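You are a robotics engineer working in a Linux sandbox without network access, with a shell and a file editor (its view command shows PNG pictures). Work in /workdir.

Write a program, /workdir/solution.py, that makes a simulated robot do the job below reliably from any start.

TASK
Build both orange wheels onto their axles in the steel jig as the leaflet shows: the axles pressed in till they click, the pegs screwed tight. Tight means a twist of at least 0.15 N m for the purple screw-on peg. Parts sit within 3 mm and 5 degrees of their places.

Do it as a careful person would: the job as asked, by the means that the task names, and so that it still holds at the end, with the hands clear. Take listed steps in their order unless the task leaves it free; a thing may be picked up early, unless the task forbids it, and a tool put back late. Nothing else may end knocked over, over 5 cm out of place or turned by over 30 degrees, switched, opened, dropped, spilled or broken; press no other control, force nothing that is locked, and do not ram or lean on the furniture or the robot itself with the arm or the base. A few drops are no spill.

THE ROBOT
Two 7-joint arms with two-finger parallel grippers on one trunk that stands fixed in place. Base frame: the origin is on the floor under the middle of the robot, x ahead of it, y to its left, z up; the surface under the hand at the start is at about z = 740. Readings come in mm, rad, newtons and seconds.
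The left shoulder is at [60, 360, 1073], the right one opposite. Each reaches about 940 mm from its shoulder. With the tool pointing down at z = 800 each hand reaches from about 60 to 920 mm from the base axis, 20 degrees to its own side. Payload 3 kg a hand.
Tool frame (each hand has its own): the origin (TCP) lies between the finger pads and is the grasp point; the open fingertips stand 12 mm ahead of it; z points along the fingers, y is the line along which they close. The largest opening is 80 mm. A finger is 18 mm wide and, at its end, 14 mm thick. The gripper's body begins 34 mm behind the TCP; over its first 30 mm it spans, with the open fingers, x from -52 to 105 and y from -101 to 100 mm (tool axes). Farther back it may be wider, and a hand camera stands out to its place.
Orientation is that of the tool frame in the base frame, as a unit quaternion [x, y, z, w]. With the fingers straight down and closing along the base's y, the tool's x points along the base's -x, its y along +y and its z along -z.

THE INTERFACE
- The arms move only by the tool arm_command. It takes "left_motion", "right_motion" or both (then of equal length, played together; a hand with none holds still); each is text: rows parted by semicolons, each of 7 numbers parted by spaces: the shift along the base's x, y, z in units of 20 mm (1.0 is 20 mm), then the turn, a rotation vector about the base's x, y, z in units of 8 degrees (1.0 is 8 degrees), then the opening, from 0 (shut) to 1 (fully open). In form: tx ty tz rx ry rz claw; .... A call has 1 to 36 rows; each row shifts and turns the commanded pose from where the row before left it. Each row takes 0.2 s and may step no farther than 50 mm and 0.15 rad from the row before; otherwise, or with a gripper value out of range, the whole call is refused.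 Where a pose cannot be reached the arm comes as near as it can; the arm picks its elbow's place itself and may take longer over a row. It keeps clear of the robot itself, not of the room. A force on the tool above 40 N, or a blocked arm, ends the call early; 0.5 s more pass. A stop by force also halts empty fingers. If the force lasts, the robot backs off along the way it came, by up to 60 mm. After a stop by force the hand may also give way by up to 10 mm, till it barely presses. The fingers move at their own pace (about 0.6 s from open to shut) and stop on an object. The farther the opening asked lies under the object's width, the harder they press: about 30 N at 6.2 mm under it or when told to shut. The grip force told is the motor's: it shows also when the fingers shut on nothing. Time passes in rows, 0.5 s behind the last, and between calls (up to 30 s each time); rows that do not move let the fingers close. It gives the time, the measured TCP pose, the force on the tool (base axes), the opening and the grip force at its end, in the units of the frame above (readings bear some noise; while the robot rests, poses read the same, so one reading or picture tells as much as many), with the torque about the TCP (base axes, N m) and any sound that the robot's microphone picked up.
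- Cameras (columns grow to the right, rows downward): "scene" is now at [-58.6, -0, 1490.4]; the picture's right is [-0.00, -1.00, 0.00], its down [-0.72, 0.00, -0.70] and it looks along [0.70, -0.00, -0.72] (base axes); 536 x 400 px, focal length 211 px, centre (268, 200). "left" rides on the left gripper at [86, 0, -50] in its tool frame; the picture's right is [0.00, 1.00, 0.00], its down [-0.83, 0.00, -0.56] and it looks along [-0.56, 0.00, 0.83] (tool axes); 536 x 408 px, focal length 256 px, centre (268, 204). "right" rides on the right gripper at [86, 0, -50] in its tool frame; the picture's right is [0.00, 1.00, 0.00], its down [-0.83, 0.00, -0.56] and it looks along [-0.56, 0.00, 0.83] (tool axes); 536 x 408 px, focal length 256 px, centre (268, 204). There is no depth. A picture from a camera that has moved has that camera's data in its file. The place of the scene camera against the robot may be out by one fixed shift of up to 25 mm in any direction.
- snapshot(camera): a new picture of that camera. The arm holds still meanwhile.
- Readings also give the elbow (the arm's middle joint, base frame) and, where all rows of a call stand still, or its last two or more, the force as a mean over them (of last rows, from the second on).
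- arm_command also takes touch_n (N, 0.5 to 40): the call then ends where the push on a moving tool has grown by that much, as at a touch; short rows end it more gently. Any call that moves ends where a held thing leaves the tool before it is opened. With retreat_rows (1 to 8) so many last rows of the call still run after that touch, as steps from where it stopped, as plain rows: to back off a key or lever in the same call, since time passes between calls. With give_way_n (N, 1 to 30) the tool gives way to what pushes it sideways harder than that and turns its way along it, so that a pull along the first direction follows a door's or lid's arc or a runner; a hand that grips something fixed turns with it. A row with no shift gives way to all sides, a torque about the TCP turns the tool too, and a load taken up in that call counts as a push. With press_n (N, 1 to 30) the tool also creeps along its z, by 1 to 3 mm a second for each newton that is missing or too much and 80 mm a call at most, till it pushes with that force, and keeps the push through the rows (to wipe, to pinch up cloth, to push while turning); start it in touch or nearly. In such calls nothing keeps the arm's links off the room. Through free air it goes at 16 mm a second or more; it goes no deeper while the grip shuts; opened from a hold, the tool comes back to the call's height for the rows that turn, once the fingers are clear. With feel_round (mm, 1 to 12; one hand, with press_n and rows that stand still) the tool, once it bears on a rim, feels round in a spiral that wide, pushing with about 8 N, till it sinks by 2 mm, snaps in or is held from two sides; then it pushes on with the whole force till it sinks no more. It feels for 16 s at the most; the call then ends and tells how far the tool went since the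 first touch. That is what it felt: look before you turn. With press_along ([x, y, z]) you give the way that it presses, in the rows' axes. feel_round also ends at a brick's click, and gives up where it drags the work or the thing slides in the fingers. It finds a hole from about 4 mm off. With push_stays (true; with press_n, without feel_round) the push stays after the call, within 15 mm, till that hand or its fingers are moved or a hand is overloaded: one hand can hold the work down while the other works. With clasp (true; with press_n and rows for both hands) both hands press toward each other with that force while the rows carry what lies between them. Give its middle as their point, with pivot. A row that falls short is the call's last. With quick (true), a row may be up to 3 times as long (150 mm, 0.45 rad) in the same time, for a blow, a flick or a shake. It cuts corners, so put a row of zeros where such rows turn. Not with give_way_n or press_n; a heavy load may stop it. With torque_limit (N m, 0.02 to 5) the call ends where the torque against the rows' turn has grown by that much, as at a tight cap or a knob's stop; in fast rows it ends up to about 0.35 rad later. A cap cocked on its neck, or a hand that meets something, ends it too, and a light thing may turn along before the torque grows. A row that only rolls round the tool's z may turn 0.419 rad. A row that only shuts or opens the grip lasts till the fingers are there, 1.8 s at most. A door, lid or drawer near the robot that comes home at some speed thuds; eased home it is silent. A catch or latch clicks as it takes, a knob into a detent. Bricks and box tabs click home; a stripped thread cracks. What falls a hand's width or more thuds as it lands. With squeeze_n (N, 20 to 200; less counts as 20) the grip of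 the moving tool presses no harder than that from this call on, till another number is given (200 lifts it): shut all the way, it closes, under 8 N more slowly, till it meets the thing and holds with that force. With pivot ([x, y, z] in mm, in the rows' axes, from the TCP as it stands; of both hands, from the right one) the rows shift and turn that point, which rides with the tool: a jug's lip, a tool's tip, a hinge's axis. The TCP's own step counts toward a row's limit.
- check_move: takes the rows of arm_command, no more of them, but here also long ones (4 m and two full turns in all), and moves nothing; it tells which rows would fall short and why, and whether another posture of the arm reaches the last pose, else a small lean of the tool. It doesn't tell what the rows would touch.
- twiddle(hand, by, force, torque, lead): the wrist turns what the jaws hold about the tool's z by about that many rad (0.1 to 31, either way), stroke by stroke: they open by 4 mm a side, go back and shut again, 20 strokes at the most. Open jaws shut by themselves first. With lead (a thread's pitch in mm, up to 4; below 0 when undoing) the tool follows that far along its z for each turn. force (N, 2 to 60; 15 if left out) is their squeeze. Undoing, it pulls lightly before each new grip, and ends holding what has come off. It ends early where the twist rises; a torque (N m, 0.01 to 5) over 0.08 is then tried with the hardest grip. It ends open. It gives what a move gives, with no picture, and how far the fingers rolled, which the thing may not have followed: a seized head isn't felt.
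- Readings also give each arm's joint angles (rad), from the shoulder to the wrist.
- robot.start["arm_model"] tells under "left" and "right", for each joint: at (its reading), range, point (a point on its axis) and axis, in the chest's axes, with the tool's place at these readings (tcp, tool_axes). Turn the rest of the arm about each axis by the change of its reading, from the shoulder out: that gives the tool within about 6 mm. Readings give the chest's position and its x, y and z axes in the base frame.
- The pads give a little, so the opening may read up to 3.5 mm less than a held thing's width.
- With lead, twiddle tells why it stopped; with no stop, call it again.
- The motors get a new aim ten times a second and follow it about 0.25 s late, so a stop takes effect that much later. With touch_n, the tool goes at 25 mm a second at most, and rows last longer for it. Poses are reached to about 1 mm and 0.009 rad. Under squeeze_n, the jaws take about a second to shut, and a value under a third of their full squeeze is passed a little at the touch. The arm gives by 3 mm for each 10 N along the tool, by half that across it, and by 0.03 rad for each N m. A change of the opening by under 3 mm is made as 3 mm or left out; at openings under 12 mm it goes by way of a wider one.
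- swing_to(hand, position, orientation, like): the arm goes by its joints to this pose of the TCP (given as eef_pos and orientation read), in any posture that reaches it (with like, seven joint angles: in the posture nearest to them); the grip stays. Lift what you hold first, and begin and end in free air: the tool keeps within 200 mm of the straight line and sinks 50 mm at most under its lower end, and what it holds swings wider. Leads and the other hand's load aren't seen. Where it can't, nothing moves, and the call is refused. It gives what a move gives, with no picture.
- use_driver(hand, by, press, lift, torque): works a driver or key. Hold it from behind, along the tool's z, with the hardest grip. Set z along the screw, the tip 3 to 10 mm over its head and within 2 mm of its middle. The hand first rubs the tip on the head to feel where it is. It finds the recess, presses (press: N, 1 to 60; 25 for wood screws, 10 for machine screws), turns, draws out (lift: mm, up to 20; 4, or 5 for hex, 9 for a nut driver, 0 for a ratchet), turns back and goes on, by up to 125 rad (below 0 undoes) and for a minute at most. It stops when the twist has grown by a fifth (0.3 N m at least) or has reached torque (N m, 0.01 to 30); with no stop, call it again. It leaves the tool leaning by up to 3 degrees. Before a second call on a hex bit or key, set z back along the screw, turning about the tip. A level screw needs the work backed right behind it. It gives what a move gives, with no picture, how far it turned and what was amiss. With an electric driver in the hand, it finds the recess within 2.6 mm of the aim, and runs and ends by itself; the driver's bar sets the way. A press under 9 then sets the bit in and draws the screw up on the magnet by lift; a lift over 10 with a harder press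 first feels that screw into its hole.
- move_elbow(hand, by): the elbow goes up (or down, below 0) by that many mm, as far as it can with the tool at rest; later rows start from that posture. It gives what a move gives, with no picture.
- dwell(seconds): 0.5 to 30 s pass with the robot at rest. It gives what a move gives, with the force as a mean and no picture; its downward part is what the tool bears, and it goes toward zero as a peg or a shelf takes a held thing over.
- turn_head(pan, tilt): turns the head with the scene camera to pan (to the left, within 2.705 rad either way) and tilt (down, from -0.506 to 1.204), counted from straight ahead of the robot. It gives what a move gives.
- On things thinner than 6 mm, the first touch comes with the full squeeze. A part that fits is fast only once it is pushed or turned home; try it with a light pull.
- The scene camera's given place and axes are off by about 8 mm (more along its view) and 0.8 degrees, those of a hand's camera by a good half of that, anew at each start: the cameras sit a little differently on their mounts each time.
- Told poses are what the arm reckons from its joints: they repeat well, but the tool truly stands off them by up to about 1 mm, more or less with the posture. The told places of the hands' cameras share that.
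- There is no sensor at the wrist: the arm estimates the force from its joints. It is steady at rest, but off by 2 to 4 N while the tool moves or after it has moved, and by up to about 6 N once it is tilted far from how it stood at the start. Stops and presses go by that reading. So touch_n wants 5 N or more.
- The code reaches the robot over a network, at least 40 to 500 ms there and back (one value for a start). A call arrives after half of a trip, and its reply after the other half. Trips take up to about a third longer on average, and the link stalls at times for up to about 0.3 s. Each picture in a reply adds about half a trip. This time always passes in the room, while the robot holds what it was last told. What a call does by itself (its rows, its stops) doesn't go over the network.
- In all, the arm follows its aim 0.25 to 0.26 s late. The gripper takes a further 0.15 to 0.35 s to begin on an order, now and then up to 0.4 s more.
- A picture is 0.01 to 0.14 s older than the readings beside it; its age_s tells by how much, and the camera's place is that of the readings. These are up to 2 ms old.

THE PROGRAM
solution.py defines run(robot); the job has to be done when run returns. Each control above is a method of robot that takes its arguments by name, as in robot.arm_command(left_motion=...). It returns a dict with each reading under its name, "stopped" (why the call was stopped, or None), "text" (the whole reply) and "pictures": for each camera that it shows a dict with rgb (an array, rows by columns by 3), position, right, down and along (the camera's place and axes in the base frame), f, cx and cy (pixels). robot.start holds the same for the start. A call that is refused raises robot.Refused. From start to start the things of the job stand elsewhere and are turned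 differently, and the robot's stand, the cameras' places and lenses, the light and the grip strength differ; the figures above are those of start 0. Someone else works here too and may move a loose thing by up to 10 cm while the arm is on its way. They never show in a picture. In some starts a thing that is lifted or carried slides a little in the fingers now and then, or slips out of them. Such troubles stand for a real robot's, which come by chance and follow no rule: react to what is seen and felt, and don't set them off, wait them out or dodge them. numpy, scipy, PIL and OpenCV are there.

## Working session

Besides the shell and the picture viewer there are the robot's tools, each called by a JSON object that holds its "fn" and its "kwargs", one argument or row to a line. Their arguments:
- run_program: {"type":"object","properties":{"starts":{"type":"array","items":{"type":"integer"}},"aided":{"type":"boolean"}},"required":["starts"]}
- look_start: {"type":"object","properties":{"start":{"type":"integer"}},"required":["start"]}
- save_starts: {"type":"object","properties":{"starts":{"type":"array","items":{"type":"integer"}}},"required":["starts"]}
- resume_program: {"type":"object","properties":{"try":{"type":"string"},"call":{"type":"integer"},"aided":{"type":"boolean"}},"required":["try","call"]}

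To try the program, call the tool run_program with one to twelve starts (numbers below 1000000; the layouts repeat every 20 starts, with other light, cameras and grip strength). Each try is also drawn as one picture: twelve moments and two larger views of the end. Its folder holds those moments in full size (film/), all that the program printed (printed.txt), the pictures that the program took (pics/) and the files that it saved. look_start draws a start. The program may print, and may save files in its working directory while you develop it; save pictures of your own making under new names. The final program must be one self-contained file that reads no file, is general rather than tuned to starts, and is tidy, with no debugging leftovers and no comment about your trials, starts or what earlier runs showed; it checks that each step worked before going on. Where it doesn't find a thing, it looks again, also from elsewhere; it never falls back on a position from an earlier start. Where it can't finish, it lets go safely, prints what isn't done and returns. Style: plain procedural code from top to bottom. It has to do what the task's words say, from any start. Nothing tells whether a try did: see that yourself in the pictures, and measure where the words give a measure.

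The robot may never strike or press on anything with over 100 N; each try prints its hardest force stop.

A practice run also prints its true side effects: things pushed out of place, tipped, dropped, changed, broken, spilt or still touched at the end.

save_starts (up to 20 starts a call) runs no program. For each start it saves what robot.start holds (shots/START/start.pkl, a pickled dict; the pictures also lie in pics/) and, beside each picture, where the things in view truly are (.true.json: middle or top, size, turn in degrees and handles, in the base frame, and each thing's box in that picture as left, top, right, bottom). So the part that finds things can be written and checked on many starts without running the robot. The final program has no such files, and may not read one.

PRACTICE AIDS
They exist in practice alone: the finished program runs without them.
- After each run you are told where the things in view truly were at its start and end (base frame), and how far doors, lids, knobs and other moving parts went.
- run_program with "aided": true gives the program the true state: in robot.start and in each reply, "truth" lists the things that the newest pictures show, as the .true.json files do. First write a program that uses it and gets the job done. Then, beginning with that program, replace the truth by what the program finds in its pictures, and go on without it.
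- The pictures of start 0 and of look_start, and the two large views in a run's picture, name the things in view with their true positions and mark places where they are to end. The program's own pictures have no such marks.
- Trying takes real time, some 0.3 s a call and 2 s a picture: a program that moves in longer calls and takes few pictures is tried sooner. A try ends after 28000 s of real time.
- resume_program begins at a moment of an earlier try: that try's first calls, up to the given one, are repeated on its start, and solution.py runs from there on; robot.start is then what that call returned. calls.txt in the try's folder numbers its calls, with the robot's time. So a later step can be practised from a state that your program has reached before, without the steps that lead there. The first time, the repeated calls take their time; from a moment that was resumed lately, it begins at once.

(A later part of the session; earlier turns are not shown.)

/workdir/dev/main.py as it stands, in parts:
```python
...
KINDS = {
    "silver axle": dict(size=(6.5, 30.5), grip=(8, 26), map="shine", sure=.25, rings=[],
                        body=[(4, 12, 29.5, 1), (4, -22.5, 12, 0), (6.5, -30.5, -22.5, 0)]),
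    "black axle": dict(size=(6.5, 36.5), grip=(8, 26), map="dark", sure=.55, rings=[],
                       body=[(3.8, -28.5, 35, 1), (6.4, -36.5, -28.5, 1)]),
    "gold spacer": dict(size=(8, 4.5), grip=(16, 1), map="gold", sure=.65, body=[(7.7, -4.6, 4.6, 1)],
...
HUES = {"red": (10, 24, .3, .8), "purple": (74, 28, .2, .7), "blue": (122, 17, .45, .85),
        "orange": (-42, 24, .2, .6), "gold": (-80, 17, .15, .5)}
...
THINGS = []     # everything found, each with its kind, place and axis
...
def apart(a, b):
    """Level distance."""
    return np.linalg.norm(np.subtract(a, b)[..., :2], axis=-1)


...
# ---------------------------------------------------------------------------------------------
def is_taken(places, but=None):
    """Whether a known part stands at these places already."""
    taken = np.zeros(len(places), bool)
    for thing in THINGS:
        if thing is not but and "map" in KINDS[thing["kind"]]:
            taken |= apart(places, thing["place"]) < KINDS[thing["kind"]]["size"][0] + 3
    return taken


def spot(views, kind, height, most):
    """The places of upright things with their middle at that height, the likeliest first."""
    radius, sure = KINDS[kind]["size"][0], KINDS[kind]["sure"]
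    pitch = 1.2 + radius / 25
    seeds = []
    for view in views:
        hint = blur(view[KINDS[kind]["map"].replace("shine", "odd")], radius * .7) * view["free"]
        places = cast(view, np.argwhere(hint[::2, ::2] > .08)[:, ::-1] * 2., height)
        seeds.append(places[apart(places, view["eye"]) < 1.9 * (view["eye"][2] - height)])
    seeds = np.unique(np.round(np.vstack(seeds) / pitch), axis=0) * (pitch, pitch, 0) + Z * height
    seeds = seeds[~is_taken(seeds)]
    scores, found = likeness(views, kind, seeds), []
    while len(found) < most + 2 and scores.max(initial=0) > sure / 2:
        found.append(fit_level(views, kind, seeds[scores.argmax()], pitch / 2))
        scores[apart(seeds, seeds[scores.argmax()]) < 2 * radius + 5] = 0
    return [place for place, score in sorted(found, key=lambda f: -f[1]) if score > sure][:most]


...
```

```bash
cd /workdir; sed -n 800,1120p dev/main.py; cat dev/tail.py; cat dev/mk.sh; cat dev/t5.py
```

```text
    return off


def pick_up(hand, part, stack):
    kind = part["kind"]
    width, gap = KINDS[kind]["grip"][0], opening(kind)
    make_room(hand)
    for _ in range(5):
        grip, views = plan_grip(hand, part, stack), []
        place, turn = grip_pose(part, *grip)
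        if part["loose"]:
            twist = unfold(hand, place, turn)[6] - outward(hand, place) + SIDE[hand] * 45 * DEG
            travel(hand, place + Z * 90, turn * Rot.from_rotvec(Z * np.sign(twist) * 60 * DEG), 70)
            views.append(look(hand))
        travel(hand, place + Z * 55, turn, max(gap, 45))
        views.append(look(hand))
        if locate(views, part) > 8:
            continue
        place, turn = grip_pose(part, *grip)
        clear = part["place"][2] + under(kind, -part["axis"][2]) + FINGERTIP + 8
        move(hand, [(at_height(place, max(clear, place[2] + 8)), turn, gap)], 25, 2)
        if not part["loose"] or is_still_there(look(hand), part):
            break
    else:
        raise Trouble("it does not keep still")

    if move(hand, [(place, turn, gap)], 5, touch_n=6):
        if reading(hand, "eef_pos")[2] > place[2] + (2 if kind == "wheel" else 3.5):
            add_thing("pin", reading(hand, "eef_pos") + turn.apply(Y) * (gap / 2 + 10) - Z * 15)
            raise Trouble("something is in the way of the hand")
        shift(hand, Z * 1.5)
    set_jaws(hand, 0)
    if not -4.5 < reading(hand, "finger_gap") - width < 3:
        part["lost"] = True
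        part["missed"] += [part["place"]] * int(reading(hand, "finger_gap") < 3)
        set_jaws(hand, gap)
        raise Trouble("the fingers did not close on it")
    tcp, turn = pose_of(hand)
    ARMS[hand]["load"] = dict(part=part, place=turn.inv().apply(part["place"] - tcp) * (1, 0, 1),
                              axis=unit(turn.inv().apply(part["axis"]) * (1, 0, 1)))
    part["missed"] = []


def is_still_there(view, part):
    near = part["place"] + np.array(list(itertools.product(np.linspace(-1.2, 1.2, 5), repeat=2))) @ [X, Y]
    scores = likeness([view], part["kind"], np.vstack([near, part["place"] + RANDOM.normal(size=(400, 2)) @ [X, Y] * 4]), part["axis"])
    return scores[:len(near)].max() > max(.8 * KINDS[part["kind"]]["sure"], scores.max() - .1)


def check_load(view):
    """Sees whether the held part has slid or tipped between the pads."""
    load = ARMS[view["hand"]]["load"]
    kind, turn = load["part"]["kind"], view["turn"]
    view = dict(view, free=np.pad(np.ones_like(view["free"][3:-3, 3:-3]), 3))
    down = unit(turn.inv().apply(-Z) * (1, 0, 1))

    def moved(changes):
        return (load["place"] + changes[:, :2] @ [down, np.cross(Y, down)],
                Rot.from_rotvec(changes[:, 2:] * Y).apply(load["axis"]))

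    def score(changes):
        places, axes = moved(changes)
        doubt = np.log1p((changes / (1.5, .3, .03)) ** 2) @ (.015, .05, .025) * KINDS[kind]["sure"]
        return likeness([view], kind, view["tcp"] + turn.apply(places), turn.apply(axes)) - doubt

    seeds = RANDOM.normal(size=(2500, 3)) * (6 + KINDS[kind]["grip"][1] / 2, 1, .1) * np.linspace(0, 1.5, 2500)[:, None]
    seeds[:, 0] = abs(seeds[:, 0])
    change, _ = climb(score, seeds, (.7, .4, .03))
    change *= abs(change) > (.9, 1.2, 2 * DEG if kind == "wheel" else 4 * DEG)
    (load["place"],), (load["axis"],) = moved(change[None])


def let_go(hand, gap):
    """Opens the fingers; the part is taken to stay where it is."""
    load, (tcp, turn) = ARMS[hand]["load"], pose_of(hand)
    load["part"].update(place=tcp + turn.apply(load["place"]), axis=turn.apply(load["axis"]), loose=True)
    ARMS[hand]["load"] = None
    set_jaws(hand, gap)


def set_down(hand):
    """Sets the held part on the table, as nearly upright as the hand can; it tips the rest of the way."""
    load = ARMS[hand]["load"]
    part, kind = load["part"], load["part"]["kind"]
    points, gap = obstacles(part), min(80, opening(kind) + (0 if kind == "wheel" else 12))
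    options = []
    for floor, sign in itertools.product(bare_places(hand), (1, -1)[:1 + is_two_sided(kind)]):
        slant = np.arctan2(sign * load["axis"][0], -sign * load["axis"][2])
        for yaw, tilt in itertools.product((-120, -90, -60, 60, 90, 120), np.linspace(0, np.clip(slant, -1.3, 1.3), 25)):
            turn = pointing(outward(hand, floor) + yaw * DEG, -tilt)
            place = floor + Z * under(kind, np.cos(slant - tilt)) - turn.apply(load["place"])
            place[2] = max(place[2], floor[2] - turn.apply(corners(0)[:8])[:, 2].min())
            options.append((abs(slant - tilt) / DEG + awkwardness(hand, place, turn, gap, points), place, turn, floor))
    if not options:
        raise Trouble("there is no room to set it down")
    _, place, turn, floor = min(options, key=lambda option: option[0])
    travel(hand, place + Z * 25, turn, rest=1)
    shift(hand, -Z * 26, step=3, touch_n=5)
    let_go(hand, gap)
    shift(hand, -turn.apply(Z) * 45, step=15)
    part.update(place=floor + Z * KINDS[kind]["size"][1], lost=abs(part["axis"][2]) < .7, axis=Z)


# ---------------------------------------------------------------------------------------------
# Building
# ---------------------------------------------------------------------------------------------
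def plan_stack(colour, spacer):
    """What goes onto the axle of that colour, in the leaflet's order, with the height of each part's foot."""
    socket, axle = all_of(f"{colour} socket")[0], f"{colour} axle"
    mouth = socket["place"] + Z * KINDS[socket["kind"]]["size"][1]
    steps, level = [(axle, mouth[2] - SOCKET_DEPTH)], mouth[2] - SOCKET_DEPTH + HEAD_THICK
    for kind in (spacer, "bearing", "core tube", "bearing", spacer, "peg"):
        steps.append((kind, level))
        level += 2 * KINDS[kind]["size"][1]
    steps.insert(4, ("wheel", steps[2][1]))
    socket["stack"] = dict(name=axle, place=mouth, steps=steps, mark=socket, hand=hand_for(mouth), done=0,
                           tip=steps[0][1] + 2 * KINDS[axle]["size"][1])
    return socket["stack"]


def hand_for(place):
    return "left" if (place - BOARD["place"]) @ BOARD["axes"][1] > 0 else "right"


def sight_stack(view, stack):
    """Corrects where an axle stands, by the uppermost thing round it that shows well."""
    kind, height = stack["mark"]["kind"], stack["mark"]["place"][2]
    place, score = fit_level([view], kind, at_height(stack["place"], height), 1.5)
    if score > KINDS[kind]["sure"]:
        stack["place"] = at_height(.3 * stack["place"] + .7 * place, stack["place"][2])


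def holding_at(hand, stack, foot, yaw=0):
    """The pose that holds the load upright on the line of an axle, its foot at that height."""
    load, turn = ARMS[hand]["load"], ARMS[hand]["turn"]
    turn = Rot.from_rotvec(Z * yaw) * swing(turn.apply(load["axis"]), Z) * turn
    return at_height(stack["place"], foot + KINDS[load["part"]["kind"]]["size"][1]) - turn.apply(load["place"]), turn


def foot_of_load(hand):
    load, (tcp, turn) = ARMS[hand]["load"], pose_of(hand)
    return tcp + turn.apply(load["place"] - load["axis"] * KINDS[load["part"]["kind"]]["size"][1])


def put_on(hand, stack, seat):
    """Slips the held part over the axle, or presses a held axle into its socket, and lets go."""
    part = ARMS[hand]["load"]["part"]
    kind, clicks = part["kind"], NOW["clicks"]
    mouth = stack["place"][2] if "axle" in kind else stack["tip"]
    points = obstacles(part, stack)
    yaw = min(np.arange(-180, 180, 15) * DEG, key=lambda yaw: abs(yaw) / DEG / 10 + awkwardness(
        hand, *holding_at(hand, stack, depths(hand, stack, seat)[0], yaw), opening(kind), points))
    for attempt in range(4):
        above = 12 if is_two_sided(kind) else 25
        travel(hand, *holding_at(hand, stack, mouth + above, 0 if attempt else yaw))
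        view = look(hand)
        check_load(view)
        if kind not in ("wheel", "peg"):
            sight_stack(view, stack)
        move(hand, [(*holding_at(hand, stack, mouth + 4), 0)], 20)
        aside = np.clip(stack["place"] - foot_of_load(hand), -2, 2) * (.6, .6, 0)
        goal, enough = depths(hand, stack, seat)
        place, turn = holding_at(hand, stack, mouth + 2)
        move(hand, [(place + aside, turn, 0), (place + aside + Z * (goal - mouth - 2), turn, 0)], 4, touch_n=9)
        for _ in range(2):
            if foot_of_load(hand)[2] > enough and NOW["clicks"] == clicks:
                press(hand, 10, feel_round=3 + attempt)
        if "axle" in kind:
            for force in (17, 22, 27):
                if NOW["clicks"] == clicks:
                    press(hand, force)
        if NOW["clicks"] > clicks if "axle" in kind else foot_of_load(hand)[2] < enough:
            let_go(hand, opening(kind))
            return
        shift(hand, Z * (mouth + above - foot_of_load(hand)[2]), step=10)
    raise Trouble("it does not go on")


def depths(hand, stack, seat):
    """How low the held part's foot is to be brought, and how low it must come to be safely on."""
    kind = ARMS[hand]["load"]["part"]["kind"]
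    if "axle" in kind:
        return seat - 1, seat + 3
    if kind == "wheel":
        return seat - 1, seat + 3
    if kind == "peg":
        return stack["tip"] - THREAD_LEAD_IN - 2, stack["tip"] - THREAD_LEAD_IN + 1.2
    top = max(foot + 2 * KINDS[below]["size"][1] for below, foot in stack["steps"][1:stack["done"]] + [(kind, 0)])
    tcp_over_foot = holding_at(hand, stack, 0)[0][2]
    goal = max(max(seat, top) + max(0, 16 - tcp_over_foot), stack["tip"] - PALM - tcp_over_foot)
    return goal, max(goal + 2, stack["tip"] - 2 * KINDS[kind]["size"][1] - 6)


def height_on_axle(hand, stack, kind, seat):
    """Looks from above at how far over its seat a part is on an axle. Gives None if it is not there."""
    arm, half = ARMS[hand], KINDS[kind]["size"][1]
    place = at_height(arm["place"], stack["tip"] + (80 if kind == "peg" else 40))
    move(hand, [(place - Z * 10, arm["turn"], arm["gap"]), (place, arm["turn"], max(arm["gap"], 45))], 30, 3)
    view = look(hand)

    def score(poses):
        doubt = np.log1p((poses[:, [0, 1, 3, 4]] / (.6, .6, .03, .03)) ** 2).sum(1) * .04
        return likeness([view], kind, at_height(stack["place"], seat + half) + poses[:, :3], unit(Z + poses[:, 3:] @ [X, Y])) - doubt

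    seeds = RANDOM.normal(size=(1500, 5)) * (.6, .6, 0, .1, .1) * RANDOM.uniform(0, 1.5, (1500, 1))
    seeds[:, 2] = RANDOM.uniform(-2, stack["tip"] - seat + 1, len(seeds))
    pose, best = climb(score, seeds, (.4, .4, .7, .02, .02))
    return (pose[2] if best > .7 * KINDS[kind]["sure"] else None), view


def push_down(hand, stack, kind, seat):
    """Pushes a ring that hangs on an axle down with the fingertips, one on either side of the axle."""
    top = max(seat + 2 * KINDS[kind]["size"][1] + FINGERTIP - 1, stack["tip"] - PALM)
    travel(hand, at_height(stack["place"], stack["tip"] + 32), ARMS[hand]["turn"], 22 if kind == "wheel" else 10)
    shift(hand, Z * (top - ARMS[hand]["place"][2]), step=4, touch_n=12)


def is_seated(hand, part, stack, seat, felt):
    """Checks that a part has come down onto its seat; felt tells that it was let go safely on the axle."""
    kind = part["kind"]
    if "axle" in kind:
        return felt
    for _ in range(3):
        over, view = height_on_axle(hand, stack, kind, seat)
        if over is None and not felt:
            return False
        if kind == "peg" or over is None or over < 2.5:
            return True
        push_down(hand, stack, kind, seat)
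    return False


def build_in(stack, kind, seat):
    """Gets one part onto its axle, looking for it and standing it up again as often as need be."""
    left = BOARD["axes"][1] * SIDE[stack["hand"]]
    part = max((thing for thing in all_of(kind) if not thing["stack"]), key=lambda thing: thing["place"] @ left)
    why = "it does not stay upright"
    for _ in range(9):
        try:
            for hand in SIDE:
                if ARMS[hand]["load"]:
                    set_down(hand)
            if part.get("lost"):
                seek(part)
            hand = hand_for(part["place"] + 40 * left)
            pick_up(hand, part, stack)
            if not is_upright(part):
                continue
            put_on(hand, stack, seat)
            felt = True
        except Trouble as trouble:
            why, felt = str(trouble), False
            print(f"{kind} for the {stack['name']}: {why}")
            if not part.get("lost") or apart(part["place"], stack["place"]) > 25:
                continue
        if is_seated(hand, part, stack, seat, felt):
            part.update(place=at_height(stack["place"], seat + KINDS[kind]["size"][1]), axis=Z, stack=stack, lost=False)
            if kind != "core tube" and "axle" not in kind:
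                stack["mark"] = part
            return part
        part["lost"] = True
    raise Trouble(f"{kind} for the {stack['name']}: {why}")


def screw_tight(stack, peg, seat):
    """Turns the peg down its thread till the twist has risen and the peg is seen to sit on the spacer."""
    hand, half = stack["hand"], KINDS["peg"]["size"][1]
    over = stack["tip"] - THREAD_LEAD_IN - seat
    make_room(hand)
    for _ in range(4):
        peg["place"] = at_height(stack["place"], seat + over + half)
        travel(hand, peg["place"] + Z * (half + 40), pointing(outward(hand, peg["place"])), opening("peg"))
        sight_stack(look(hand), stack)
        turn = ARMS[hand]["turn"]
        top = at_height(stack["place"], seat + over + 2 * half)
        move(hand, [(top + Z * 20, turn, opening("peg"))], 20)
        move(hand, [(top - Z * 10, turn, opening("peg"))], 5, touch_n=6)
        for _ in range(3):
            stopped = note(NOW["robot"].twiddle(hand=hand, by=20, force=20, torque=TWIST, lead=THREAD_PITCH))
            if stopped:
                break
        forget_aim(hand)
        set_jaws(hand, opening("peg"))
        over, _ = height_on_axle(hand, stack, "peg", seat)
        if over is None:
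            break
        if "rose to the torque" in stopped and over < 1.8:
            peg["place"] = at_height(stack["place"], seat + half)
            return
    raise Trouble(f"the peg on the {stack['name']} does not get tight")


def run(robot):
    for known in (NOW, ARMS, MOUNT, BOARD, THINGS):
        known.clear()
    NOW.update(robot=robot, readings=robot.start, clicks=0)
    for hand in SIDE:
        ARMS[hand] = dict(gap=min(80., float(reading(hand, "finger_gap"))), load=None, parked=False, short=0)
        forget_aim(hand)
    stacks = []
    try:
        find_board()
        take_stock()
        stacks = [plan_stack("silver", "gold spacer"), plan_stack("black", "red spacer")]
        for step, stack in itertools.product(range(len(stacks[0]["steps"])), stacks):
            kind, seat = stack["steps"][step]
            part = build_in(stack, kind, seat)
            if kind == "peg":
                screw_tight(stack, part, seat)
            stack["done"] += 1
        print("Both wheels are built, the axles have clicked in and the pegs are tight.")
    except (Trouble, robot.Refused) as trouble:
        print(f"Stopped: {trouble}.")
        for stack in stacks:
            print(f"Not done on the {stack['name']}:", ", ".join(kind for kind, _ in stack["steps"][stack["done"]:]) or "nothing")
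    make_room(None)


# ---- development only ----
import pickle as _pk, time as _time, traceback as _tb, builtins as _b, sys as _sys
np.set_printoptions(precision=1, suppress=True, linewidth=220)
_D = dict(n=0, calls=0, t=_time.time())
def _log(*a):
    with open('log.txt', 'a') as f: _b.print(*a, file=f)
def print(*a):
    _log('PRINT', *a); _b.print(*a)
def _short(x):
    if isinstance(x, dict):
        return ('<%s %s %s>' % (x['kind'], x['place'], (x['axis'] * 100).round().astype(int)) if 'kind' in x else '<%s %s>' % (x['name'][:6], x['place'][:2]) if 'steps' in x else 'v%s' % x.get('n'))
    if isinstance(x, (list, tuple)): return '(' + ' '.join(_short(y) for y in x) + ')'
    if isinstance(x, (float, np.floating)): return '%.2f' % x
    return str(x)
def _wrap(name, extra=None):
    f = globals()[name]
    def g(*a, **k):
        t = _time.process_time(); before = _short(a)
        if name in ('build_in', 'seek', 'set_down', 'screw_tight', 'push_down'): _log('==', name, before)
        r = f(*a, **k)
        _log('  #', name, before, '->', _short(r), extra(*a) if extra else '', '%.1fs' % (_time.process_time() - t))
        return r
    globals()[name] = g
def _true(v, kind, p):
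    c = [t for t in (_D.get('truth') or []) if all(w in t['name'] for w in kind.split()) and (kind != 'wheel' or 'scooter' in t['name'])]
    if not c: return ''
    t = min(c, key=lambda t: np.linalg.norm(t['centre'] - p)); return 'TRUE %s tilt %s' % (np.r_[t['centre'][:2], np.mean(t['foot_top_z'])], t['tilt'])
def _load(v):
    l = ARMS[v['hand']]['load']; p = v['tcp'] + v['turn'].apply(l['place'])
    return '%s %.1f deg at %s %s' % (l['place'], np.arctan2(l['axis'][0], -l['axis'][2]) / DEG, p, _true(v, l['part']['kind'], p))
for _n, _e in dict(build_in=None, seek=lambda p: _short(p) + _true(0, p['kind'], p['place']), set_down=None, screw_tight=None, push_down=None, calibrate=None, find_loose=None, plan_grip=None,
                   locate=lambda v, p: _short(p) + ' %.2f ' % likeness(v, p['kind'], p['place'], p['axis'])[0] + _true(v, p['kind'], p['place']), is_still_there=None, check_load=_load,
                   pick_up=lambda h, p, s: '%s %.1f deg' % (ARMS[h]['load']['place'], np.arctan2(ARMS[h]['load']['axis'][0], -ARMS[h]['load']['axis'][2]) / DEG),
                   sight_stack=lambda v, s: _short(s) + ' %.2f' % likeness([v], s['mark']['kind'], at_height(s['place'], s['mark']['place'][2]))[0], height_on_axle=None,
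                   take_stock=lambda: '%s %s' % (BOARD['place'], [(t['kind'][:8], t['place'].round(1).tolist()) for t in THINGS if t['kind'] not in ('pin', 'plate')])).items():
    _wrap(_n, _e)
_look = look
def look(hand):
    v = _look(hand); v['n'] = _D['n']; return v
class _Robot:
    def __init__(s, robot): s.r = robot; s.start = {k: v for k, v in robot.start.items() if k != 'truth'}; s.Refused = robot.Refused
    def snapshot(s, camera):
        r = s.r.snapshot(camera=camera); _D['n'] += 1; _D['calls'] += 1; _D['truth'] = r.get('truth')
        tag = _sys._getframe(3).f_code.co_name.replace('_', '')
        state = dict(ARMS=ARMS, MOUNT=MOUNT, THINGS=THINGS, BOARD={k: v for k, v in BOARD.items() if k != 'views'})
        _pk.dump(dict(pic=r['pictures'][camera], hand=camera, tag=tag, read={k: v for k, v in NOW['readings'].items() if k != 'pictures'}, truth=r.get('truth'), state=state), open('s%03d_%s.pkl' % (_D['n'], tag), 'wb'))
        return r
    def __getattr__(s, name):
        def call(**k):
            r = getattr(s.r, name)(**k); _D['calls'] += 1
            h = k.get('hand') or ('left' if 'left_motion' in k else 'right'); p = np.array(r[h + '_eef_pos'])
            l = ARMS[h]['load']; R = Rot.from_quat(r[h + '_orientation'])
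            _log(_D['calls'], h[0], {a: b for a, b in k.items() if 'motion' not in a and 'along' not in a and a != 'hand'} or '', p, 'e', p - ARMS[h]['place'], 'F', r[h + '_wrist_force'], 'g', r[h + '_finger_gap'],
                 'foot %s' % (p + R.apply(l['place'] - l['axis'] * KINDS[l['part']['kind']]['size'][1])) if l else '', 't', r['time_s'], '%.0f' % (_time.time() - _D['t']),
                 (r['stopped'] or '').split('): ')[-1][:60], *['%s=%s' % (a, r[a]) for a in ('heard', 'fingers rolled', 'strokes') if a in r])
            return r
        return call
_run = run
def run(robot):
    try: _run(_Robot(robot))
    except Exception: _log(_tb.format_exc()); raise
#!/bin/bash
# mk.sh [extra tail files]  -> /workdir/solution.py
cd /workdir/dev; cat main.py tail.py "$@" > ../solution.py; python -c "import ast;ast.parse(open('../solution.py').read())"
import main,pickle,glob,time,sys
from main import *
from geo2 import board
cv2.setNumThreads(1)
np.set_printoptions(precision=1,suppress=True,linewidth=220)
def load(f):
    d=pickle.load(open(f,'rb')); h=d['hand']; r=d['read']
    v=read_picture(h,d['pic'],np.array(r[h+'_eef_pos']),Rot.from_quat(r[h+'_orientation']),r[h+'_finger_gap'])
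    v.update(rgb=d['pic']['rgb'],truth=d.get('truth'),file=f,tag=d['tag']); return v
def one(run):
    for k in(NOW,ARMS,MOUNT,BOARD,THINGS): k.clear()
    F=sorted(glob.glob(run+'/s*.pkl')); Q=[F[i] for i in(0,1,0,3,4,5,6,1,7,8,9,10)]
    main.travel=lambda *a,**k:None; main.make_room=lambda h:None; main.look=lambda h:load(Q.pop(0))
    t=time.time(); find_board(); take_stock(); t=time.time()-t
    T=sum([v['truth'] for v in BOARD['views']],[]); o=[]
    for th in THINGS:
        c=[u for u in T if all(w in u['name'] for w in th['kind'].split())]
        if 'socket' in th['kind']: c=[dict(centre=board(run)+[-50,70 if 'silver' in th['kind'] else -70,773],tilt=0)]
        if c:
            u=min(c,key=lambda u:np.linalg.norm(u['centre']-th['place'])); e=th['place']-u['centre']
            if th['kind']=='peg' or abs(e).max()>1.5: o.append(f"{th['kind']} {e} {th['axis']} {u['tilt']}")
    st=[plan_stack("silver", "gold spacer"), plan_stack("black", "red spacer")]; g=[]; t2=time.time()
    for th in THINGS:
        if 'grip' in KINDS[th['kind']]:
            h=hand_for(th['place']); s=st[0 if th['kind'][:4] in('silv','gold') else 1 if th['kind'][:3] in('bla','red') else h=='right']
            y,l,hi=plan_grip(h,th,s); y=wrap(y-outward(h,th['place']))
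            if abs(y)+abs(l)+hi>.01: g.append(f"{th['kind'][:4]}{h[0]}({y/DEG:.0f},{l/DEG:.0f},{hi})")
    return f"{run[-2:]} {t:.0f}s {time.time()-t2:.0f}s {BOARD['place']} {o}\n    {' '.join(g)}"
if __name__=='__main__':
    from multiprocessing import Pool
    for o in Pool(2).imap(one,sorted(glob.glob('../runs/008*'))): print(o)
```

```bash
cd /workdir/dev; python - <<'E'
s=open('main.py').read()
old=s[s.index('def is_taken('):s.index('def spot(')]
new='''def may_stand(kind, places):
    """Where a thing may be: not in a known one, and if it has no colour to tell it by, among the others."""
    free, among = np.ones(len(places), bool), np.full(len(places), KINDS[kind]["map"] in HUES)
    for thing in THINGS:
        free &= apart(places, thing["place"]) > KINDS[thing["kind"]]["size"][0] + 3
        among |= (apart(places, thing["place"]) < 160) & (not thing["loose"])
    return free & among


'''
s=s.replace(old,new).replace('seeds = seeds[~is_taken(seeds)]','seeds = seeds[may_stand(kind, seeds)]')
open('main.py','w').write(s)
E
grep -n is_taken main.py; export OMP_NUM_THREADS=1 OPENBLAS_NUM_THREADS=1; time python t5.py
```

```text
22 30s 2s [743.5  36.2 751.7] ['peg [ 0.1 -0.   0.1] [0. 0. 1.] 0', 'peg [ 0.2  0.  -0.1] [0. 0. 1.] 0']
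    bearl(90,12,0) bearr(-15,0,0) goldl(15,0,0) goldr(15,0,0) red r(-45,4,0) red l(15,0,0) silvr(0,0,6)
23 34s 2s [744.1  34.8 752.3] ['peg [ 0.4 -0.3  0.1] [0. 0. 1.] 0', 'peg [0.5 0.1 0.6] [0. 0. 1.] 0']
    bearr(-15,0,0) goldr(15,0,0) red r(-45,4,0) pegl(30,0,0) silvr(0,0,6)
24 29s 2s [696.5 -14.5 752.2] ['peg [ 0.6 -0.5  0.6] [0. 0. 1.] 0', 'peg [0.  0.1 0.6] [0. 0. 1.] 0']
    goldl(-15,0,0) goldr(-15,0,0) red l(15,0,0) red r(-45,0,0) pegl(90,16,0) pegr(-75,0,0) silvr(0,0,6)
26 30s 2s [696.1  84.8 752.1] ['peg [-0.1 -0.5  0. ] [0. 0. 1.] 0', 'peg [ 0.6 -0.9  0.4] [ 0. -1.  0.] 90']
    red r(15,0,0) pegl(60,0,0) pegr(0,24,0) corel(60,0,0) corer(-15,0,0) silvr(0,0,6)
27 28s 2s [794.2  36.8 751.4] ['peg [-0.1  0.7 -0.3] [0. 0. 1.] 0', 'peg [ 0.2 -0.2 -0.2] [0. 0. 1.] 0']
    bearr(-45,0,0) bearl(30,0,0) goldr(-15,0,0) red l(-30,0,0) pegl(60,0,0) silvr(0,4,6)
28 28s 2s [801.5  86.4 752.4] ['peg [-0.3  1.   1.2] [0. 0. 1.] 0', 'peg [ 0.2 -0.1  0.5] [0. 0. 1.] 0']
    bearl(15,0,0) goldr(15,8,0) red l(-30,0,0) red r(-15,0,0) pegl(45,0,0) pegr(-75,0,0) corer(-15,0,0) corel(0,4,0) silvr(0,8,6)
29 30s 2s [839.3 -14.5 751.5] ['peg [-0.2  0.2  0. ] [0. 0. 1.] 0', 'peg [ 0.1 -0.1 -0. ] [0. 0. 1.] 0']
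    wheel(0,4,0) wheer(0,4,0) goldl(15,0,0) goldr(-15,0,0) red l(45,4,0) red r(-45,4,0) silvr(0,12,6) blacl(0,16,0)
31 26s 2s [696.1 -59.5 751.6] ['peg [0.7 0.6 0.1] [0. 0. 1.] 0', 'peg [0.6 0.1 0.1] [0. 0. 1.] 0']
    bearl(-15,0,0) goldl(-15,0,0) red l(15,0,0) pegl(90,0,0) pegr(-75,0,0) corel(75,0,0) silvr(0,0,6)
32 25s 2s [848.2  32.2 752. ] ['peg [ 0.  -0.1  0.6] [-1.  0. -0.] 90', 'peg [ 0.6 -0.9  0.6] [0. 0. 1.] 0']
    wheer(0,8,0) wheel(0,4,0) bearr(-15,0,0) goldr(-15,8,0) red r(30,0,0) pegl(0,24,0) pegr(-75,0,0) silvr(0,16,6) blacl(0,12,0)
33 24s 2s [748.6  32.3 751.8] ['peg [-0.  -5.3 12. ] [ 1.  -0.1  0. ] 90', 'peg [ 0.5  0.3 -0. ] [0. 0. 1.] 0']
    bearr(-15,0,0) goldl(15,0,0) goldr(15,0,0) red r(-45,4,0) pegl(0,-40,0) silvr(0,0,6)
35 25s 2s [696.2  83.2 752. ] ['peg [ 0.2 -0.1  0.1] [0. 0. 1.] 0', 'peg [-0.2 -0.2  0.3] [-1. -0.  0.] 90']
    red r(15,0,0) pegl(60,8,0) pegr(0,24,0) corer(-15,0,0) corel(60,0,0) silvr(0,0,6)
37 25s 2s [795.8 -61.2 752.1] ['peg [ 0.9  0.7 -0.2] [-0.1  1.   0. ] 90', 'peg [0.7 0.4 0.6] [0. 0. 1.] 0']
    goldl(-15,0,0) red r(-30,0,0) red l(15,4,0) pegl(0,24,0) pegr(-75,0,0) corel(-30,0,0) silvr(0,0,6) blacl(0,4,0)
real	2m59.612s
user	5m55.870s
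sys	0m0.398s
```

```bash
cd /workdir/dev; ./mk.sh
```

```text
(no output)
```

{"fn": "run_program", "kwargs": {
  "starts": [40,45,52,49],
  "aided": true
}}

```text
start 40: the program ran to its end; ended at 736 s after 265 calls; force stops 0; side effects: none; picture: runs/010_start40/film.png
truly, at the start (base frame, mm): short gold spacer middle [596.0, 231.0, 764.0], turned -90.0 degrees; blue wheel bearing middle [521.0, 231.0, 763.0], turned -90.0 degrees; short gold spacer middle [596.0, -159.0, 764.0], turned -90.0 degrees; blue wheel bearing middle [521.0, 301.0, 763.0], turned -90.0 degrees; silver core tube middle [521.0, 371.0, 765.0], turned -90.0 degrees; orange scooter wheel middle [696.0, 316.0, 774.0], turned -90.0 degrees; long red spacer middle [596.0, 301.0, 767.0], turned -90.0 degrees; blue wheel bearing middle [521.0, -159.0, 763.0], turned -90.0 degrees; long red spacer middle [596.0, -229.0, 767.0], turned -90.0 degrees; blue wheel bearing middle [521.0, -229.0, 763.0], turned -90.0 degrees; silver core tube middle [521.0, -299.0, 765.0], turned -90.0 degrees; orange scooter wheel middle [696.0, -244.0, 774.0], turned -90.0 degrees; silver short axle middle [701.0, -124.0, 782.0], turned -90.0 degrees; purple screw-on peg middle [683.0, 411.0, 775.0], turned 31.0 degrees; black long axle middle [701.0, 196.0, 788.0], turned -90.0 degrees; purple screw-on peg middle [579.0, -314.0, 775.0], turned 171.0 degrees
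truly, at the end (base frame, mm): orange scooter wheel middle [566.0, 106.0, 804.0], turned -90.0 degrees; long red spacer middle [566.0, -34.0, 829.0], turned -90.0 degrees; blue wheel bearing middle [566.0, -34.0, 818.0], turned -91.0 degrees; orange scooter wheel middle [566.0, -33.0, 810.0], turned -90.0 degrees; purple screw-on peg middle [566.0, 106.0, 848.0], turned -18.0 degrees; black long axle middle [566.0, -34.0, 811.0], turned -89.0 degrees; purple screw-on peg middle [566.0, -34.0, 860.0], turned 136.0 degrees; teal t-shirt middle [726.0, -488.0, 775.0], its own corners (two of the hem, then the upper outer ends) [[731.0, -407.0, 742.0], [749.0, -483.0, 741.0], [628.0, -504.0, 741.0], [799.0, -427.0, 743.0]], the middle of its top edge [674.0, -580.0, 742.0], 17% lying open; steel wheel jig middle [566.0, 36.0, 767.0], turned -90.0 degrees; wheel board middle [616.0, 36.0, 754.0], turned -90.0 degrees
Both wheels are built, the axles have clicked in and the pegs are tight.

start 45: the program ran to its end; ended at 970 s after 541 calls; force stops 0; side effects: none; picture: runs/010_start45/film.png
truly, at the start (base frame, mm): short gold spacer middle [746.0, 281.0, 764.0], turned -90.0 degrees; blue wheel bearing middle [671.0, 281.0, 763.0], turned -90.0 degrees; short gold spacer middle [746.0, -109.0, 764.0], turned -90.0 degrees; blue wheel bearing middle [671.0, 351.0, 763.0], turned -90.0 degrees; silver core tube middle [671.0, 421.0, 765.0], turned -90.0 degrees; orange scooter wheel middle [846.0, 366.0, 774.0], turned -90.0 degrees; long red spacer middle [746.0, 351.0, 767.0], turned -90.0 degrees; blue wheel bearing middle [671.0, -109.0, 763.0], turned -90.0 degrees; long red spacer middle [746.0, -179.0, 767.0], turned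 -90.0 degrees; blue wheel bearing middle [671.0, -179.0, 763.0], turned -90.0 degrees; silver core tube middle [671.0, -249.0, 765.0], turned -90.0 degrees; orange scooter wheel middle [846.0, -194.0, 774.0], turned -90.0 degrees; silver short axle middle [851.0, -74.0, 782.0], turned -90.0 degrees; purple screw-on peg middle [842.0, 505.0, 757.0], turned 176.0 degrees; black long axle middle [851.0, 246.0, 788.0], turned -90.0 degrees; purple screw-on peg middle [746.0, -249.0, 775.0], turned -90.0 degrees
truly, at the end (base frame, mm): blue wheel bearing middle [671.0, 281.0, 763.0], turned -90.0 degrees; short gold spacer middle [746.0, -109.0, 764.0], turned -90.0 degrees; blue wheel bearing middle [671.0, 351.0, 763.0], turned -90.0 degrees; silver core tube middle [671.0, 421.0, 765.0], turned -90.0 degrees; orange scooter wheel middle [846.0, 366.0, 774.0], turned -90.0 degrees; long red spacer middle [746.0, 351.0, 767.0], turned -90.0 degrees; blue wheel bearing middle [671.0, -109.0, 763.0], turned -90.0 degrees; long red spacer middle [746.0, -179.0, 767.0], turned -90.0 degrees; blue wheel bearing middle [671.0, -179.0, 763.0], turned -90.0 degrees; silver core tube middle [671.0, -249.0, 765.0], turned -90.0 degrees; orange scooter wheel middle [846.0, -194.0, 774.0], turned -90.0 degrees; purple screw-on peg middle [842.0, 505.0, 757.0], turned 176.0 degrees; black long axle middle [716.0, 16.0, 811.0], turned -88.0 degrees; purple screw-on peg middle [746.0, -249.0, 775.0], turned -90.0 degrees; teal t-shirt middle [876.0, -437.0, 775.0], its own corners (two of the hem, then the upper outer ends) [[881.0, -357.0, 742.0], [899.0, -433.0, 741.0], [778.0, -454.0, 741.0], [949.0, -377.0, 743.0]], the middle of its top edge [824.0, -530.0, 742.0], 17% lying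 open; steel wheel jig middle [716.0, 86.0, 767.0], turned -90.0 degrees
gold spacer for the silver axle: it is not to be seen
gold spacer for the silver axle: it is not to be seen
gold spacer for the silver axle: it is not where it was
gold spacer for the silver axle: it is not to be seen
gold spacer for the silver axle: it is not to be seen
gold spacer for the silver axle: it is not to be seen
gold spacer for the silver axle: it is not to be seen
gold spacer for the silver axle: it is not to be seen
Stopped: gold spacer for the silver axle: it is not to be seen.
Not done on the silver axle: gold spacer, bearing, core tube, wheel, bearing, gold spacer, peg
Not done on the black axle: red spacer, bearing, core tube, wheel, bearing, red spacer, peg

start 52: the program ran to its end; ended at 877 s after 304 calls; force stops 0; side effects: none; picture: runs/010_start52/film.png
truly, at the start (base frame, mm): short gold spacer middle [746.0, 231.0, 764.0], turned -90.0 degrees; blue wheel bearing middle [671.0, 231.0, 763.0], turned -90.0 degrees; short gold spacer middle [746.0, -159.0, 764.0], turned -90.0 degrees; blue wheel bearing middle [671.0, 301.0, 763.0], turned -90.0 degrees; silver core tube middle [671.0, 371.0, 765.0], turned -90.0 degrees; orange scooter wheel middle [846.0, 316.0, 774.0], turned -90.0 degrees; long red spacer middle [746.0, 301.0, 767.0], turned -90.0 degrees; blue wheel bearing middle [671.0, -159.0, 763.0], turned -90.0 degrees; long red spacer middle [746.0, -229.0, 767.0], turned -90.0 degrees; blue wheel bearing middle [671.0, -229.0, 763.0], turned -90.0 degrees; silver core tube middle [671.0, -299.0, 765.0], turned -90.0 degrees; orange scooter wheel middle [846.0, -244.0, 774.0], turned -90.0 degrees; silver short axle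 middle [851.0, -124.0, 782.0], turned -90.0 degrees; purple screw-on peg middle [574.0, 364.0, 757.0], turned 89.0 degrees; black long axle middle [851.0, 196.0, 788.0], turned -90.0 degrees; purple screw-on peg middle [734.0, -332.0, 775.0], turned -97.0 degrees
truly, at the end (base frame, mm): orange scooter wheel middle [716.0, 106.0, 804.0], turned -91.0 degrees; long red spacer middle [716.0, -34.0, 829.0], turned -90.0 degrees; blue wheel bearing middle [716.0, -34.0, 818.0], turned -90.0 degrees; orange scooter wheel middle [716.0, -34.0, 810.0], turned -90.0 degrees; purple screw-on peg middle [716.0, 106.0, 848.0], turned -4.0 degrees; black long axle middle [716.0, -34.0, 811.0], turned -89.0 degrees; purple screw-on peg middle [716.0, -34.0, 860.0], turned -133.0 degrees; teal t-shirt middle [876.0, -488.0, 775.0], its own corners (two of the hem, then the upper outer ends) [[881.0, -407.0, 742.0], [899.0, -483.0, 741.0], [778.0, -504.0, 741.0], [949.0, -427.0, 743.0]], the middle of its top edge [824.0, -580.0, 742.0], 17% lying open; steel wheel jig middle [716.0, 36.0, 767.0], turned -90.0 degrees; wheel board middle [766.0, 36.0, 754.0], turned -90.0 degrees
Both wheels are built, the axles have clicked in and the pegs are tight.

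start 49: the program ran to its end; ended at 759 s after 265 calls; force stops 0; side effects: none; picture: runs/010_start49/film.png
truly, at the start (base frame, mm): short gold spacer middle [746.0, 181.0, 764.0], turned -90.0 degrees; blue wheel bearing middle [671.0, 181.0, 763.0], turned -90.0 degrees; short gold spacer middle [746.0, -209.0, 764.0], turned -90.0 degrees; blue wheel bearing middle [671.0, 251.0, 763.0], turned -90.0 degrees; silver core tube middle [671.0, 321.0, 765.0], turned -90.0 degrees; orange scooter wheel middle [846.0, 266.0, 774.0], turned -90.0 degrees; long red spacer middle [746.0, 251.0, 767.0], turned -90.0 degrees; blue wheel bearing middle [671.0, -209.0, 763.0], turned -90.0 degrees; long red spacer middle [746.0, -279.0, 767.0], turned -90.0 degrees; blue wheel bearing middle [671.0, -279.0, 763.0], turned -90.0 degrees; silver core tube middle [671.0, -349.0, 765.0], turned -90.0 degrees; orange scooter wheel middle [846.0, -294.0, 774.0], turned -90.0 degrees; silver short axle middle [851.0, -174.0, 782.0], turned -90.0 degrees; purple screw-on peg middle [746.0, 321.0, 775.0], turned -90.0 degrees; black long axle middle [851.0, 146.0, 788.0], turned -90.0 degrees; purple screw-on peg middle [746.0, -338.0, 775.0], turned 69.0 degrees
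truly, at the end (base frame, mm): orange scooter wheel middle [716.0, 56.0, 804.0], turned -90.0 degrees; long red spacer middle [716.0, -84.0, 829.0], turned -120.0 degrees; blue wheel bearing middle [716.0, -84.0, 819.0], turned -89.0 degrees; orange scooter wheel middle [716.0, -84.0, 810.0], turned -88.0 degrees; purple screw-on peg middle [716.0, 56.0, 848.0], turned -124.0 degrees; black long axle middle [716.0, -84.0, 811.0], turned -90.0 degrees; purple screw-on peg middle [716.0, -84.0, 860.0], turned 42.0 degrees; teal t-shirt middle [876.0, -537.0, 775.0], its own corners (two of the hem, then the upper outer ends) [[881.0, -457.0, 742.0], [899.0, -533.0, 741.0], [778.0, -554.0, 741.0], [949.0, -477.0, 743.0]], the middle of its top edge [824.0, -630.0, 742.0], 17% lying open; steel wheel jig middle [716.0, -14.0, 767.0], turned -90.0 degrees; wheel board middle [766.0, -14.0, 754.0], turned -90.0 degrees
Both wheels are built, the axles have clicked in and the pegs are tight.
```

```bash
cd /workdir/runs/010_start45; cat printed.txt | head -5; cut -c1-260 log.txt | sed -n 14,95p
```

```text
gold spacer for the silver axle: it is not to be seen
gold spacer for the silver axle: it is not to be seen
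gold spacer for the silver axle: it is not where it was
gold spacer for the silver axle: it is not to be seen
gold spacer for the silver axle: it is not to be seen
21 r  [754.4  27.9 902.1] e [0.4 0.3 0.1] F [-0.6, 0.3, -0.2] g 80.0  t 31.2 52 
23 r  [ 742.4 -162.5  886.9] e [-0.3 -0.2 -0.1] F [-0.7, 0.5, 0.7] g 80.0  t 33.8 56 
25 r  [ 751.8 -213.   892.4] e [-0.5 -0.6  0.4] F [-0.1, 1.3, -0.4] g 80.0  t 37.8 62 
  # calibrate ((v8 v9 v10 v11 v12) 752.00) -> 750.75  0.9s
  # calibrate ((v8 v9 v10 v11 v12) 750.75) -> 750.80  0.9s
  # find_loose ((v4 v5 v6 v7 v3) <peg [0. 0. 0.] [  0   0 100]>) -> ([819.2 484.6 781.4] [-0.1  1.   0. ] 0.43)  0.6s
  # find_loose ((v3 v5 v6 v7 v4) <peg [0. 0. 0.] [  0   0 100]>) -> ([843.2 505.2 756.8] [0.1 1.  0. ] 1.13)  0.4s
  # find_loose ((v3 v4 v6 v7 v5) <peg [0. 0. 0.] [  0   0 100]>) -> ([0. 0. 0.] [0. 0. 1.] 0)  0.0s
  # find_loose ((v3 v4 v5 v7 v6) <peg [0. 0. 0.] [  0   0 100]>) -> ([0. 0. 0.] [0. 0. 1.] 0)  0.0s
  # find_loose ((v3 v4 v5 v6 v7) <peg [0. 0. 0.] [  0   0 100]>) -> ([0. 0. 0.] [0. 0. 1.] 0)  0.0s
  # find_loose ((v9 v10 v11 v12 v8) <peg [0. 0. 0.] [  0   0 100]>) -> ([ 745.3 -248.5  774.4] [0. 0. 1.] 1.23)  0.6s
  # take_stock () -> None [844.4  87.  751.5] [('wheel', [846.7, 365.6, 773.5]), ('wheel', [844.2, -193.4, 773.5]), ('bearing', [671.1, 350.9, 763.0]), ('bearing', [670.4, -178.7, 763.0]), ('bearing', [670.9, 280.5, 763.0]), ('bearing', [670.0, -108.9, 763.0])
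== build_in (<silver [715.3 155.7]> silver axle 774.53)
  # plan_grip (right <silver axle [849.6 -74.2 782. ] [  0   0 100]> <silver [715.3 155.7]>) -> (0.35 0.42 6)  0.3s
27 r  [849.7 -74.1 847.9] e [0.1 0.1 0.4] F [0.3, -0.6, -0.4] g 45.0  t 61.0 121 
  # locate ((v13) <silver axle [849.6 -74.2 782. ] [  0   0 100]>) -> 0.09 <silver axle [849.7 -74.1 782. ] [  0   0 100]> 0.12 TRUE [851.  -74.  782.5] tilt 0 0.0s
29 r  [849.8 -73.9 831.8] e [0.1 0.2 0.3] F [0.0, -0.9, -0.7] g 20.0  t 62.4 124 
30 r {'touch_n': 6} [849.7 -74.2 792.7] e [ 0.  -0.1  0.2] F [-0.1, -0.8, 0.0] g 20.0  t 64.6 127 
31 r  [849.7 -74.1 792. ] e [ 0.   0.  -0.5] F [0.1, 0.7, -0.2] g 7.0  t 65.8 130 
  # pick_up (right <silver axle [849.6 -74.2 782. ] [  0   0 100]> <silver [715.3 155.7]>) -> None [ 4.1 -0.   9.1] -24.3 deg 0.4s
32 r  [715.3 155.3 846.7] e [ 0.  -0.4 -0.3] F [-0.4, 0.6, -0.8] g 7.0 foot [715.2 155.4 806.2] t 69.0 138 
  # check_load (v14) -> None [ 8.5  0.  18.7] -24.3 deg at [715.3 155.3 826.2] TRUE [716. 156. 837.] tilt 0 0.1s
  # sight_stack (v14 <silver [715.3 155.7]>) -> None <silver [714.9 155.7]> 1.19 0.0s
34 r  [715.1 155.5 836. ] e [ 0.2 -0.2 -0.6] F [-0.2, 0.0, -1.4] g 7.0 foot [715.  155.6 785. ] t 70.0 141 
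35 r {'touch_n': 9} [715.2 155.8 824.7] e [0.4 0.1 0.1] F [-0.4, 0.7, 0.1] g 7.0 foot [715.1 155.9 773.7] t 71.5 144 
36 r {'press_n': 17} [715.3 156.4 816. ] e [ 0.5  0.7 -8.6] F [-4.9, -4.2, 15.7] g 7.0 foot [715.3 156.5 765. ] t 73.0 150 
37 r  [715.3 156.4 816.2] e [ 0.   0.  -6.6] F [-2.0, -1.2, 7.6] g 7.0 foot [715.3 156.5 765.2] t 73.8 152 
38 r {'press_n': 22} [715.  155.7 814.9] e [-0.3 -0.7 -1.3] F [-8.6, -6.9, 20.7] g 7.0 foot [715.2 155.9 763.9] t 75.5 158  heard=snap
39 r  [715.  155.7 814.9] e [ 0.   0.  -8.8] F [-4.2, -3.7, 9.3] g 7.0 foot [715.4 155.9 763.9] t 76.2 161 
40 r  [714.8 155.6 814.7] e [-0.2 -0.1 -0.2] F [0.1, -0.5, 0.3] g 20.0  t 78.1 166 
  # build_in (<silver [715.3 155.7]> silver axle 774.53) -> <silver axle [714.9 155.7 805. ] [  0   0 100]>  0.5s
== build_in (<black  [715.4  16. ]> black axle 774.53)
41 r  [ 671.3 -232.1  916.6] e [-0.9 -0.3 -4.9] F [0.1, -0.1, 0.3] g 20.0  t 81.5 169 
  # plan_grip (left <black axle [850.9 245.3 788. ] [  0   0 100]> <black  [715.4  16. ]>) -> (-0.14 0.14 0)  0.3s
42 l  [850.8 245.6 853.4] e [-0.1  0.3 -0.1] F [1.7, -1.7, 0.0] g 45.0  t 84.5 173 
  # locate ((v15) <black axle [850.9 245.3 788. ] [  0   0 100]>) -> 1.04 <black axle [851.8 245.8 788. ] [  0   0 100]> 0.73 TRUE [851.  246.  788.5] tilt 0 0.0s
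44 l  [852.  246.9 843.1] e [0.2 1.1 0.1] F [1.9, -0.4, -0.1] g 20.0  t 85.9 175 
45 l {'touch_n': 6} [851.9 247.  799.4] e [0.1 1.2 0.9] F [0.4, -0.6, 0.3] g 20.0  t 88.3 177 
46 l  [851.8 246.6 798.6] e [-0.   0.8  0.1] F [0.5, -1.1, 0.0] g 7.0  t 89.5 181 
  # pick_up (left <black axle [850.9 245.3 788. ] [  0   0 100]> <black  [715.4  16. ]>) -> None [ 1.3 -0.  10.5] -8.0 deg 0.4s
47 l  [714.7  16.8 853.5] e [-0.6  0.7 -0.1] F [1.7, -1.0, 0.3] g 7.0 foot [714.8  16.6 806.4] t 93.2 189 
  # check_load (v16) -> None [1.2 0.  9.5] -8.0 deg at [714.8  16.7 843.9] TRUE [714.   17.  843.5] tilt 0 0.1s
  # sight_stack (v16 <black  [715.4  16. ]>) -> None <black  [716.4  16. ]> 1.25 0.0s
49 l  [716.2  16.6 832.6] e [-0.   0.6  1. ] F [1.1, 0.1, -0.2] g 7.0 foot [716.3  16.4 786.5] t 94.4 192 
50 l {'touch_n': 9} [716.5  16.3 822.5] e [0.2 0.5 2.9] F [0.3, 0.6, 4.7] g 7.0 foot [716.6  16.1 776.4] t 95.8 197 
51 l {'press_n': 17} [716.7  15.8 821.3] e [0.4 0.  1.7] F [-3.2, 2.0, 15.9] g 7.0 foot [716.9  15.6 775.2] t 97.4 204  heard=snap
52 l  [716.6  15.8 821.3] e [-0.1  0.  -6.8] F [1.9, 0.6, 4.7] g 7.0 foot [716.9  15.6 775.2] t 98.2 207 
53 l  [716.6  15.8 821.1] e [ 0.   0.  -0.2] F [0.9, 0.4, 0.6] g 20.0  t 99.8 211 
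  # build_in (<black  [715.4  16. ]> black axle 774.53) -> <black axle [716.4  16.  811. ] [  0   0 100]>  0.5s
== build_in (<silver [714.9 155.7]> gold spacer 782.53)
  # plan_grip (left <gold spacer [746.2 280.6 764. ] [  0   0 100]> <silver [714.9 155.7]>) -> (-0.12 0.00 0)  0.1s
54 l  [745.4 280.5 820.4] e [-0.8 -0.1 -2.1] F [2.2, -0.8, -0.5] g 45.2  t 102.9 216 
  # locate ((v17) <gold spacer [746.2 280.6 764. ] [  0   0 100]>) -> 1.01 <gold spacer [747.2 280.9 764. ] [  0   0 100]> 1.19 TRUE [746.  281.  764.5] tilt 0 0.0s
56 l  [747.1 281.2 788.3] e [-0.1  0.3 -0.3] F [0.4, -1.8, -0.9] g 28.0  t 104.5 219 
57 l {'touch_n': 6} [747.3 281.2 768. ] e [0.1 0.3 0.5] F [0.2, -0.9, 0.6] g 28.0  t 106.1 221 
58 l  [747.3 281.2 768. ] e [0.1 0.3 0.5] F [0.2, -0.9, 0.5] g 15.0  t 107.3 223 
  # pick_up (left <gold spacer [746.2 280.6 764. ] [  0   0 100]> <silver [714.9 155.7]>) -> None [ 0.1 -0.   4. ] -0.2 deg 0.2s
59 l  [715.3 155.9 856.4] e [0.3 0.3 0.4] F [0.6, -0.2, 0.3] g 15.0 foot [715.2 155.9 847.9] t 110.0 228 
  # check_load (v18) -> None [0.1 0.  4. ] -0.2 deg at [715.2 155.9 852.4] TRUE [714.  157.  853.5] tilt 0 0.1s
  # sight_stack (v18 <silver [714.9 155.7]>) -> None <silver [714.9 155.7]> 0.22 0.0s
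61 l  [715.1 156.1 848.1] e [0.1 0.5 0.1] F [0.5, -0.1, -0.5] g 15.0 foot [715.1 156.1 839.6] t 111.0 231 
62 l {'touch_n': 9} [716.7 155.9 809.4] e [1.8 0.5 2.9] F [5.6, -1.2, 1.1] g 15.0 foot [716.7 155.9 800.9] t 113.8 241 
63 l  [716.7 155.8 809.3] e [1.8 0.4 2.8] F [1.1, -0.8, -0.7] g 28.0  t 115.4 246 
64 l  [714.8 156.  876.1] e [-0.1  0.6  0.6] F [1.3, -0.8, -0.9] g 45.0  t 117.2 248 
  # height_on_axle (left <silver [714.9 155.7]> gold spacer 782.53) -> (2.65 v19)  0.1s
== push_down (left <silver [714.9 155.7]> gold spacer 782.53)
66 l  [714.8 156.1 868.2] e [-0.1  0.4  0.7] F [1.5, -0.6, -0.4] g 10.0  t 119.4 252 
67 l {'touch_n': 12} [715.  155.6 807.6] e [ 0.1 -0.1  1.1] F [0.6, -0.1, 0.2] g 10.0  t 123.2 257 
  # push_down (left <silver [714.9 155.7]> gold spacer 782.53) -> None  0.0s
68 l  [714.6 155.7 876. ] e [-0.3  0.   0.5] F [0.9, -1.3, 0.0] g 45.0  t 125.0 260 
  # height_on_axle (left <silver [714.9 155.7]> gold spacer 782.53) -> (2.99 v20)  0.1s
== push_down (left <silver [714.9 155.7]> gold spacer 782.53)
70 l  [714.7 155.7 868. ] e [-0.2  0.   0.5] F [1.1, -1.0, -0.3] g 10.0  t 127.3 263 
71 l {'touch_n': 12} [714.9 155.3 807.9] e [ 0.  -0.4  1.4] F [1.0, -0.9, -0.6] g 10.0  t 131.2 267 
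  # push_down (left <silver [714.9 155.7]> gold spacer 782.53) -> None  0.0s
72 l  [715.  155.9 876.4] e [0.1 0.2 0.9] F [1.3, -0.7, 0.0] g 44.8  t 133.0 270 
  # height_on_axle (left <silver [714.9 155.7]> gold spacer 782.53) -> (2.96 v21)  0.1s
== push_down (left <silver [714.9 155.7]> gold spacer 782.53)
74 l  [714.8 155.6 868.6] e [-0.1 -0.1  1.1] F [-0.2, -1.2, 0.9] g 10.0  t 135.2 273 
75 l {'touch_n': 12} [715.  155.3 808.2] e [ 0.1 -0.4  1.7] F [-0.4, 0.2, -0.5] g 10.0  t 139.1 277 
  # push_down (left <silver [714.9 155.7]> gold spacer 782.53) -> None  0.0s
== seek (<gold spacer [716.7 155.9 805.4] [  0   0 100]>)
```

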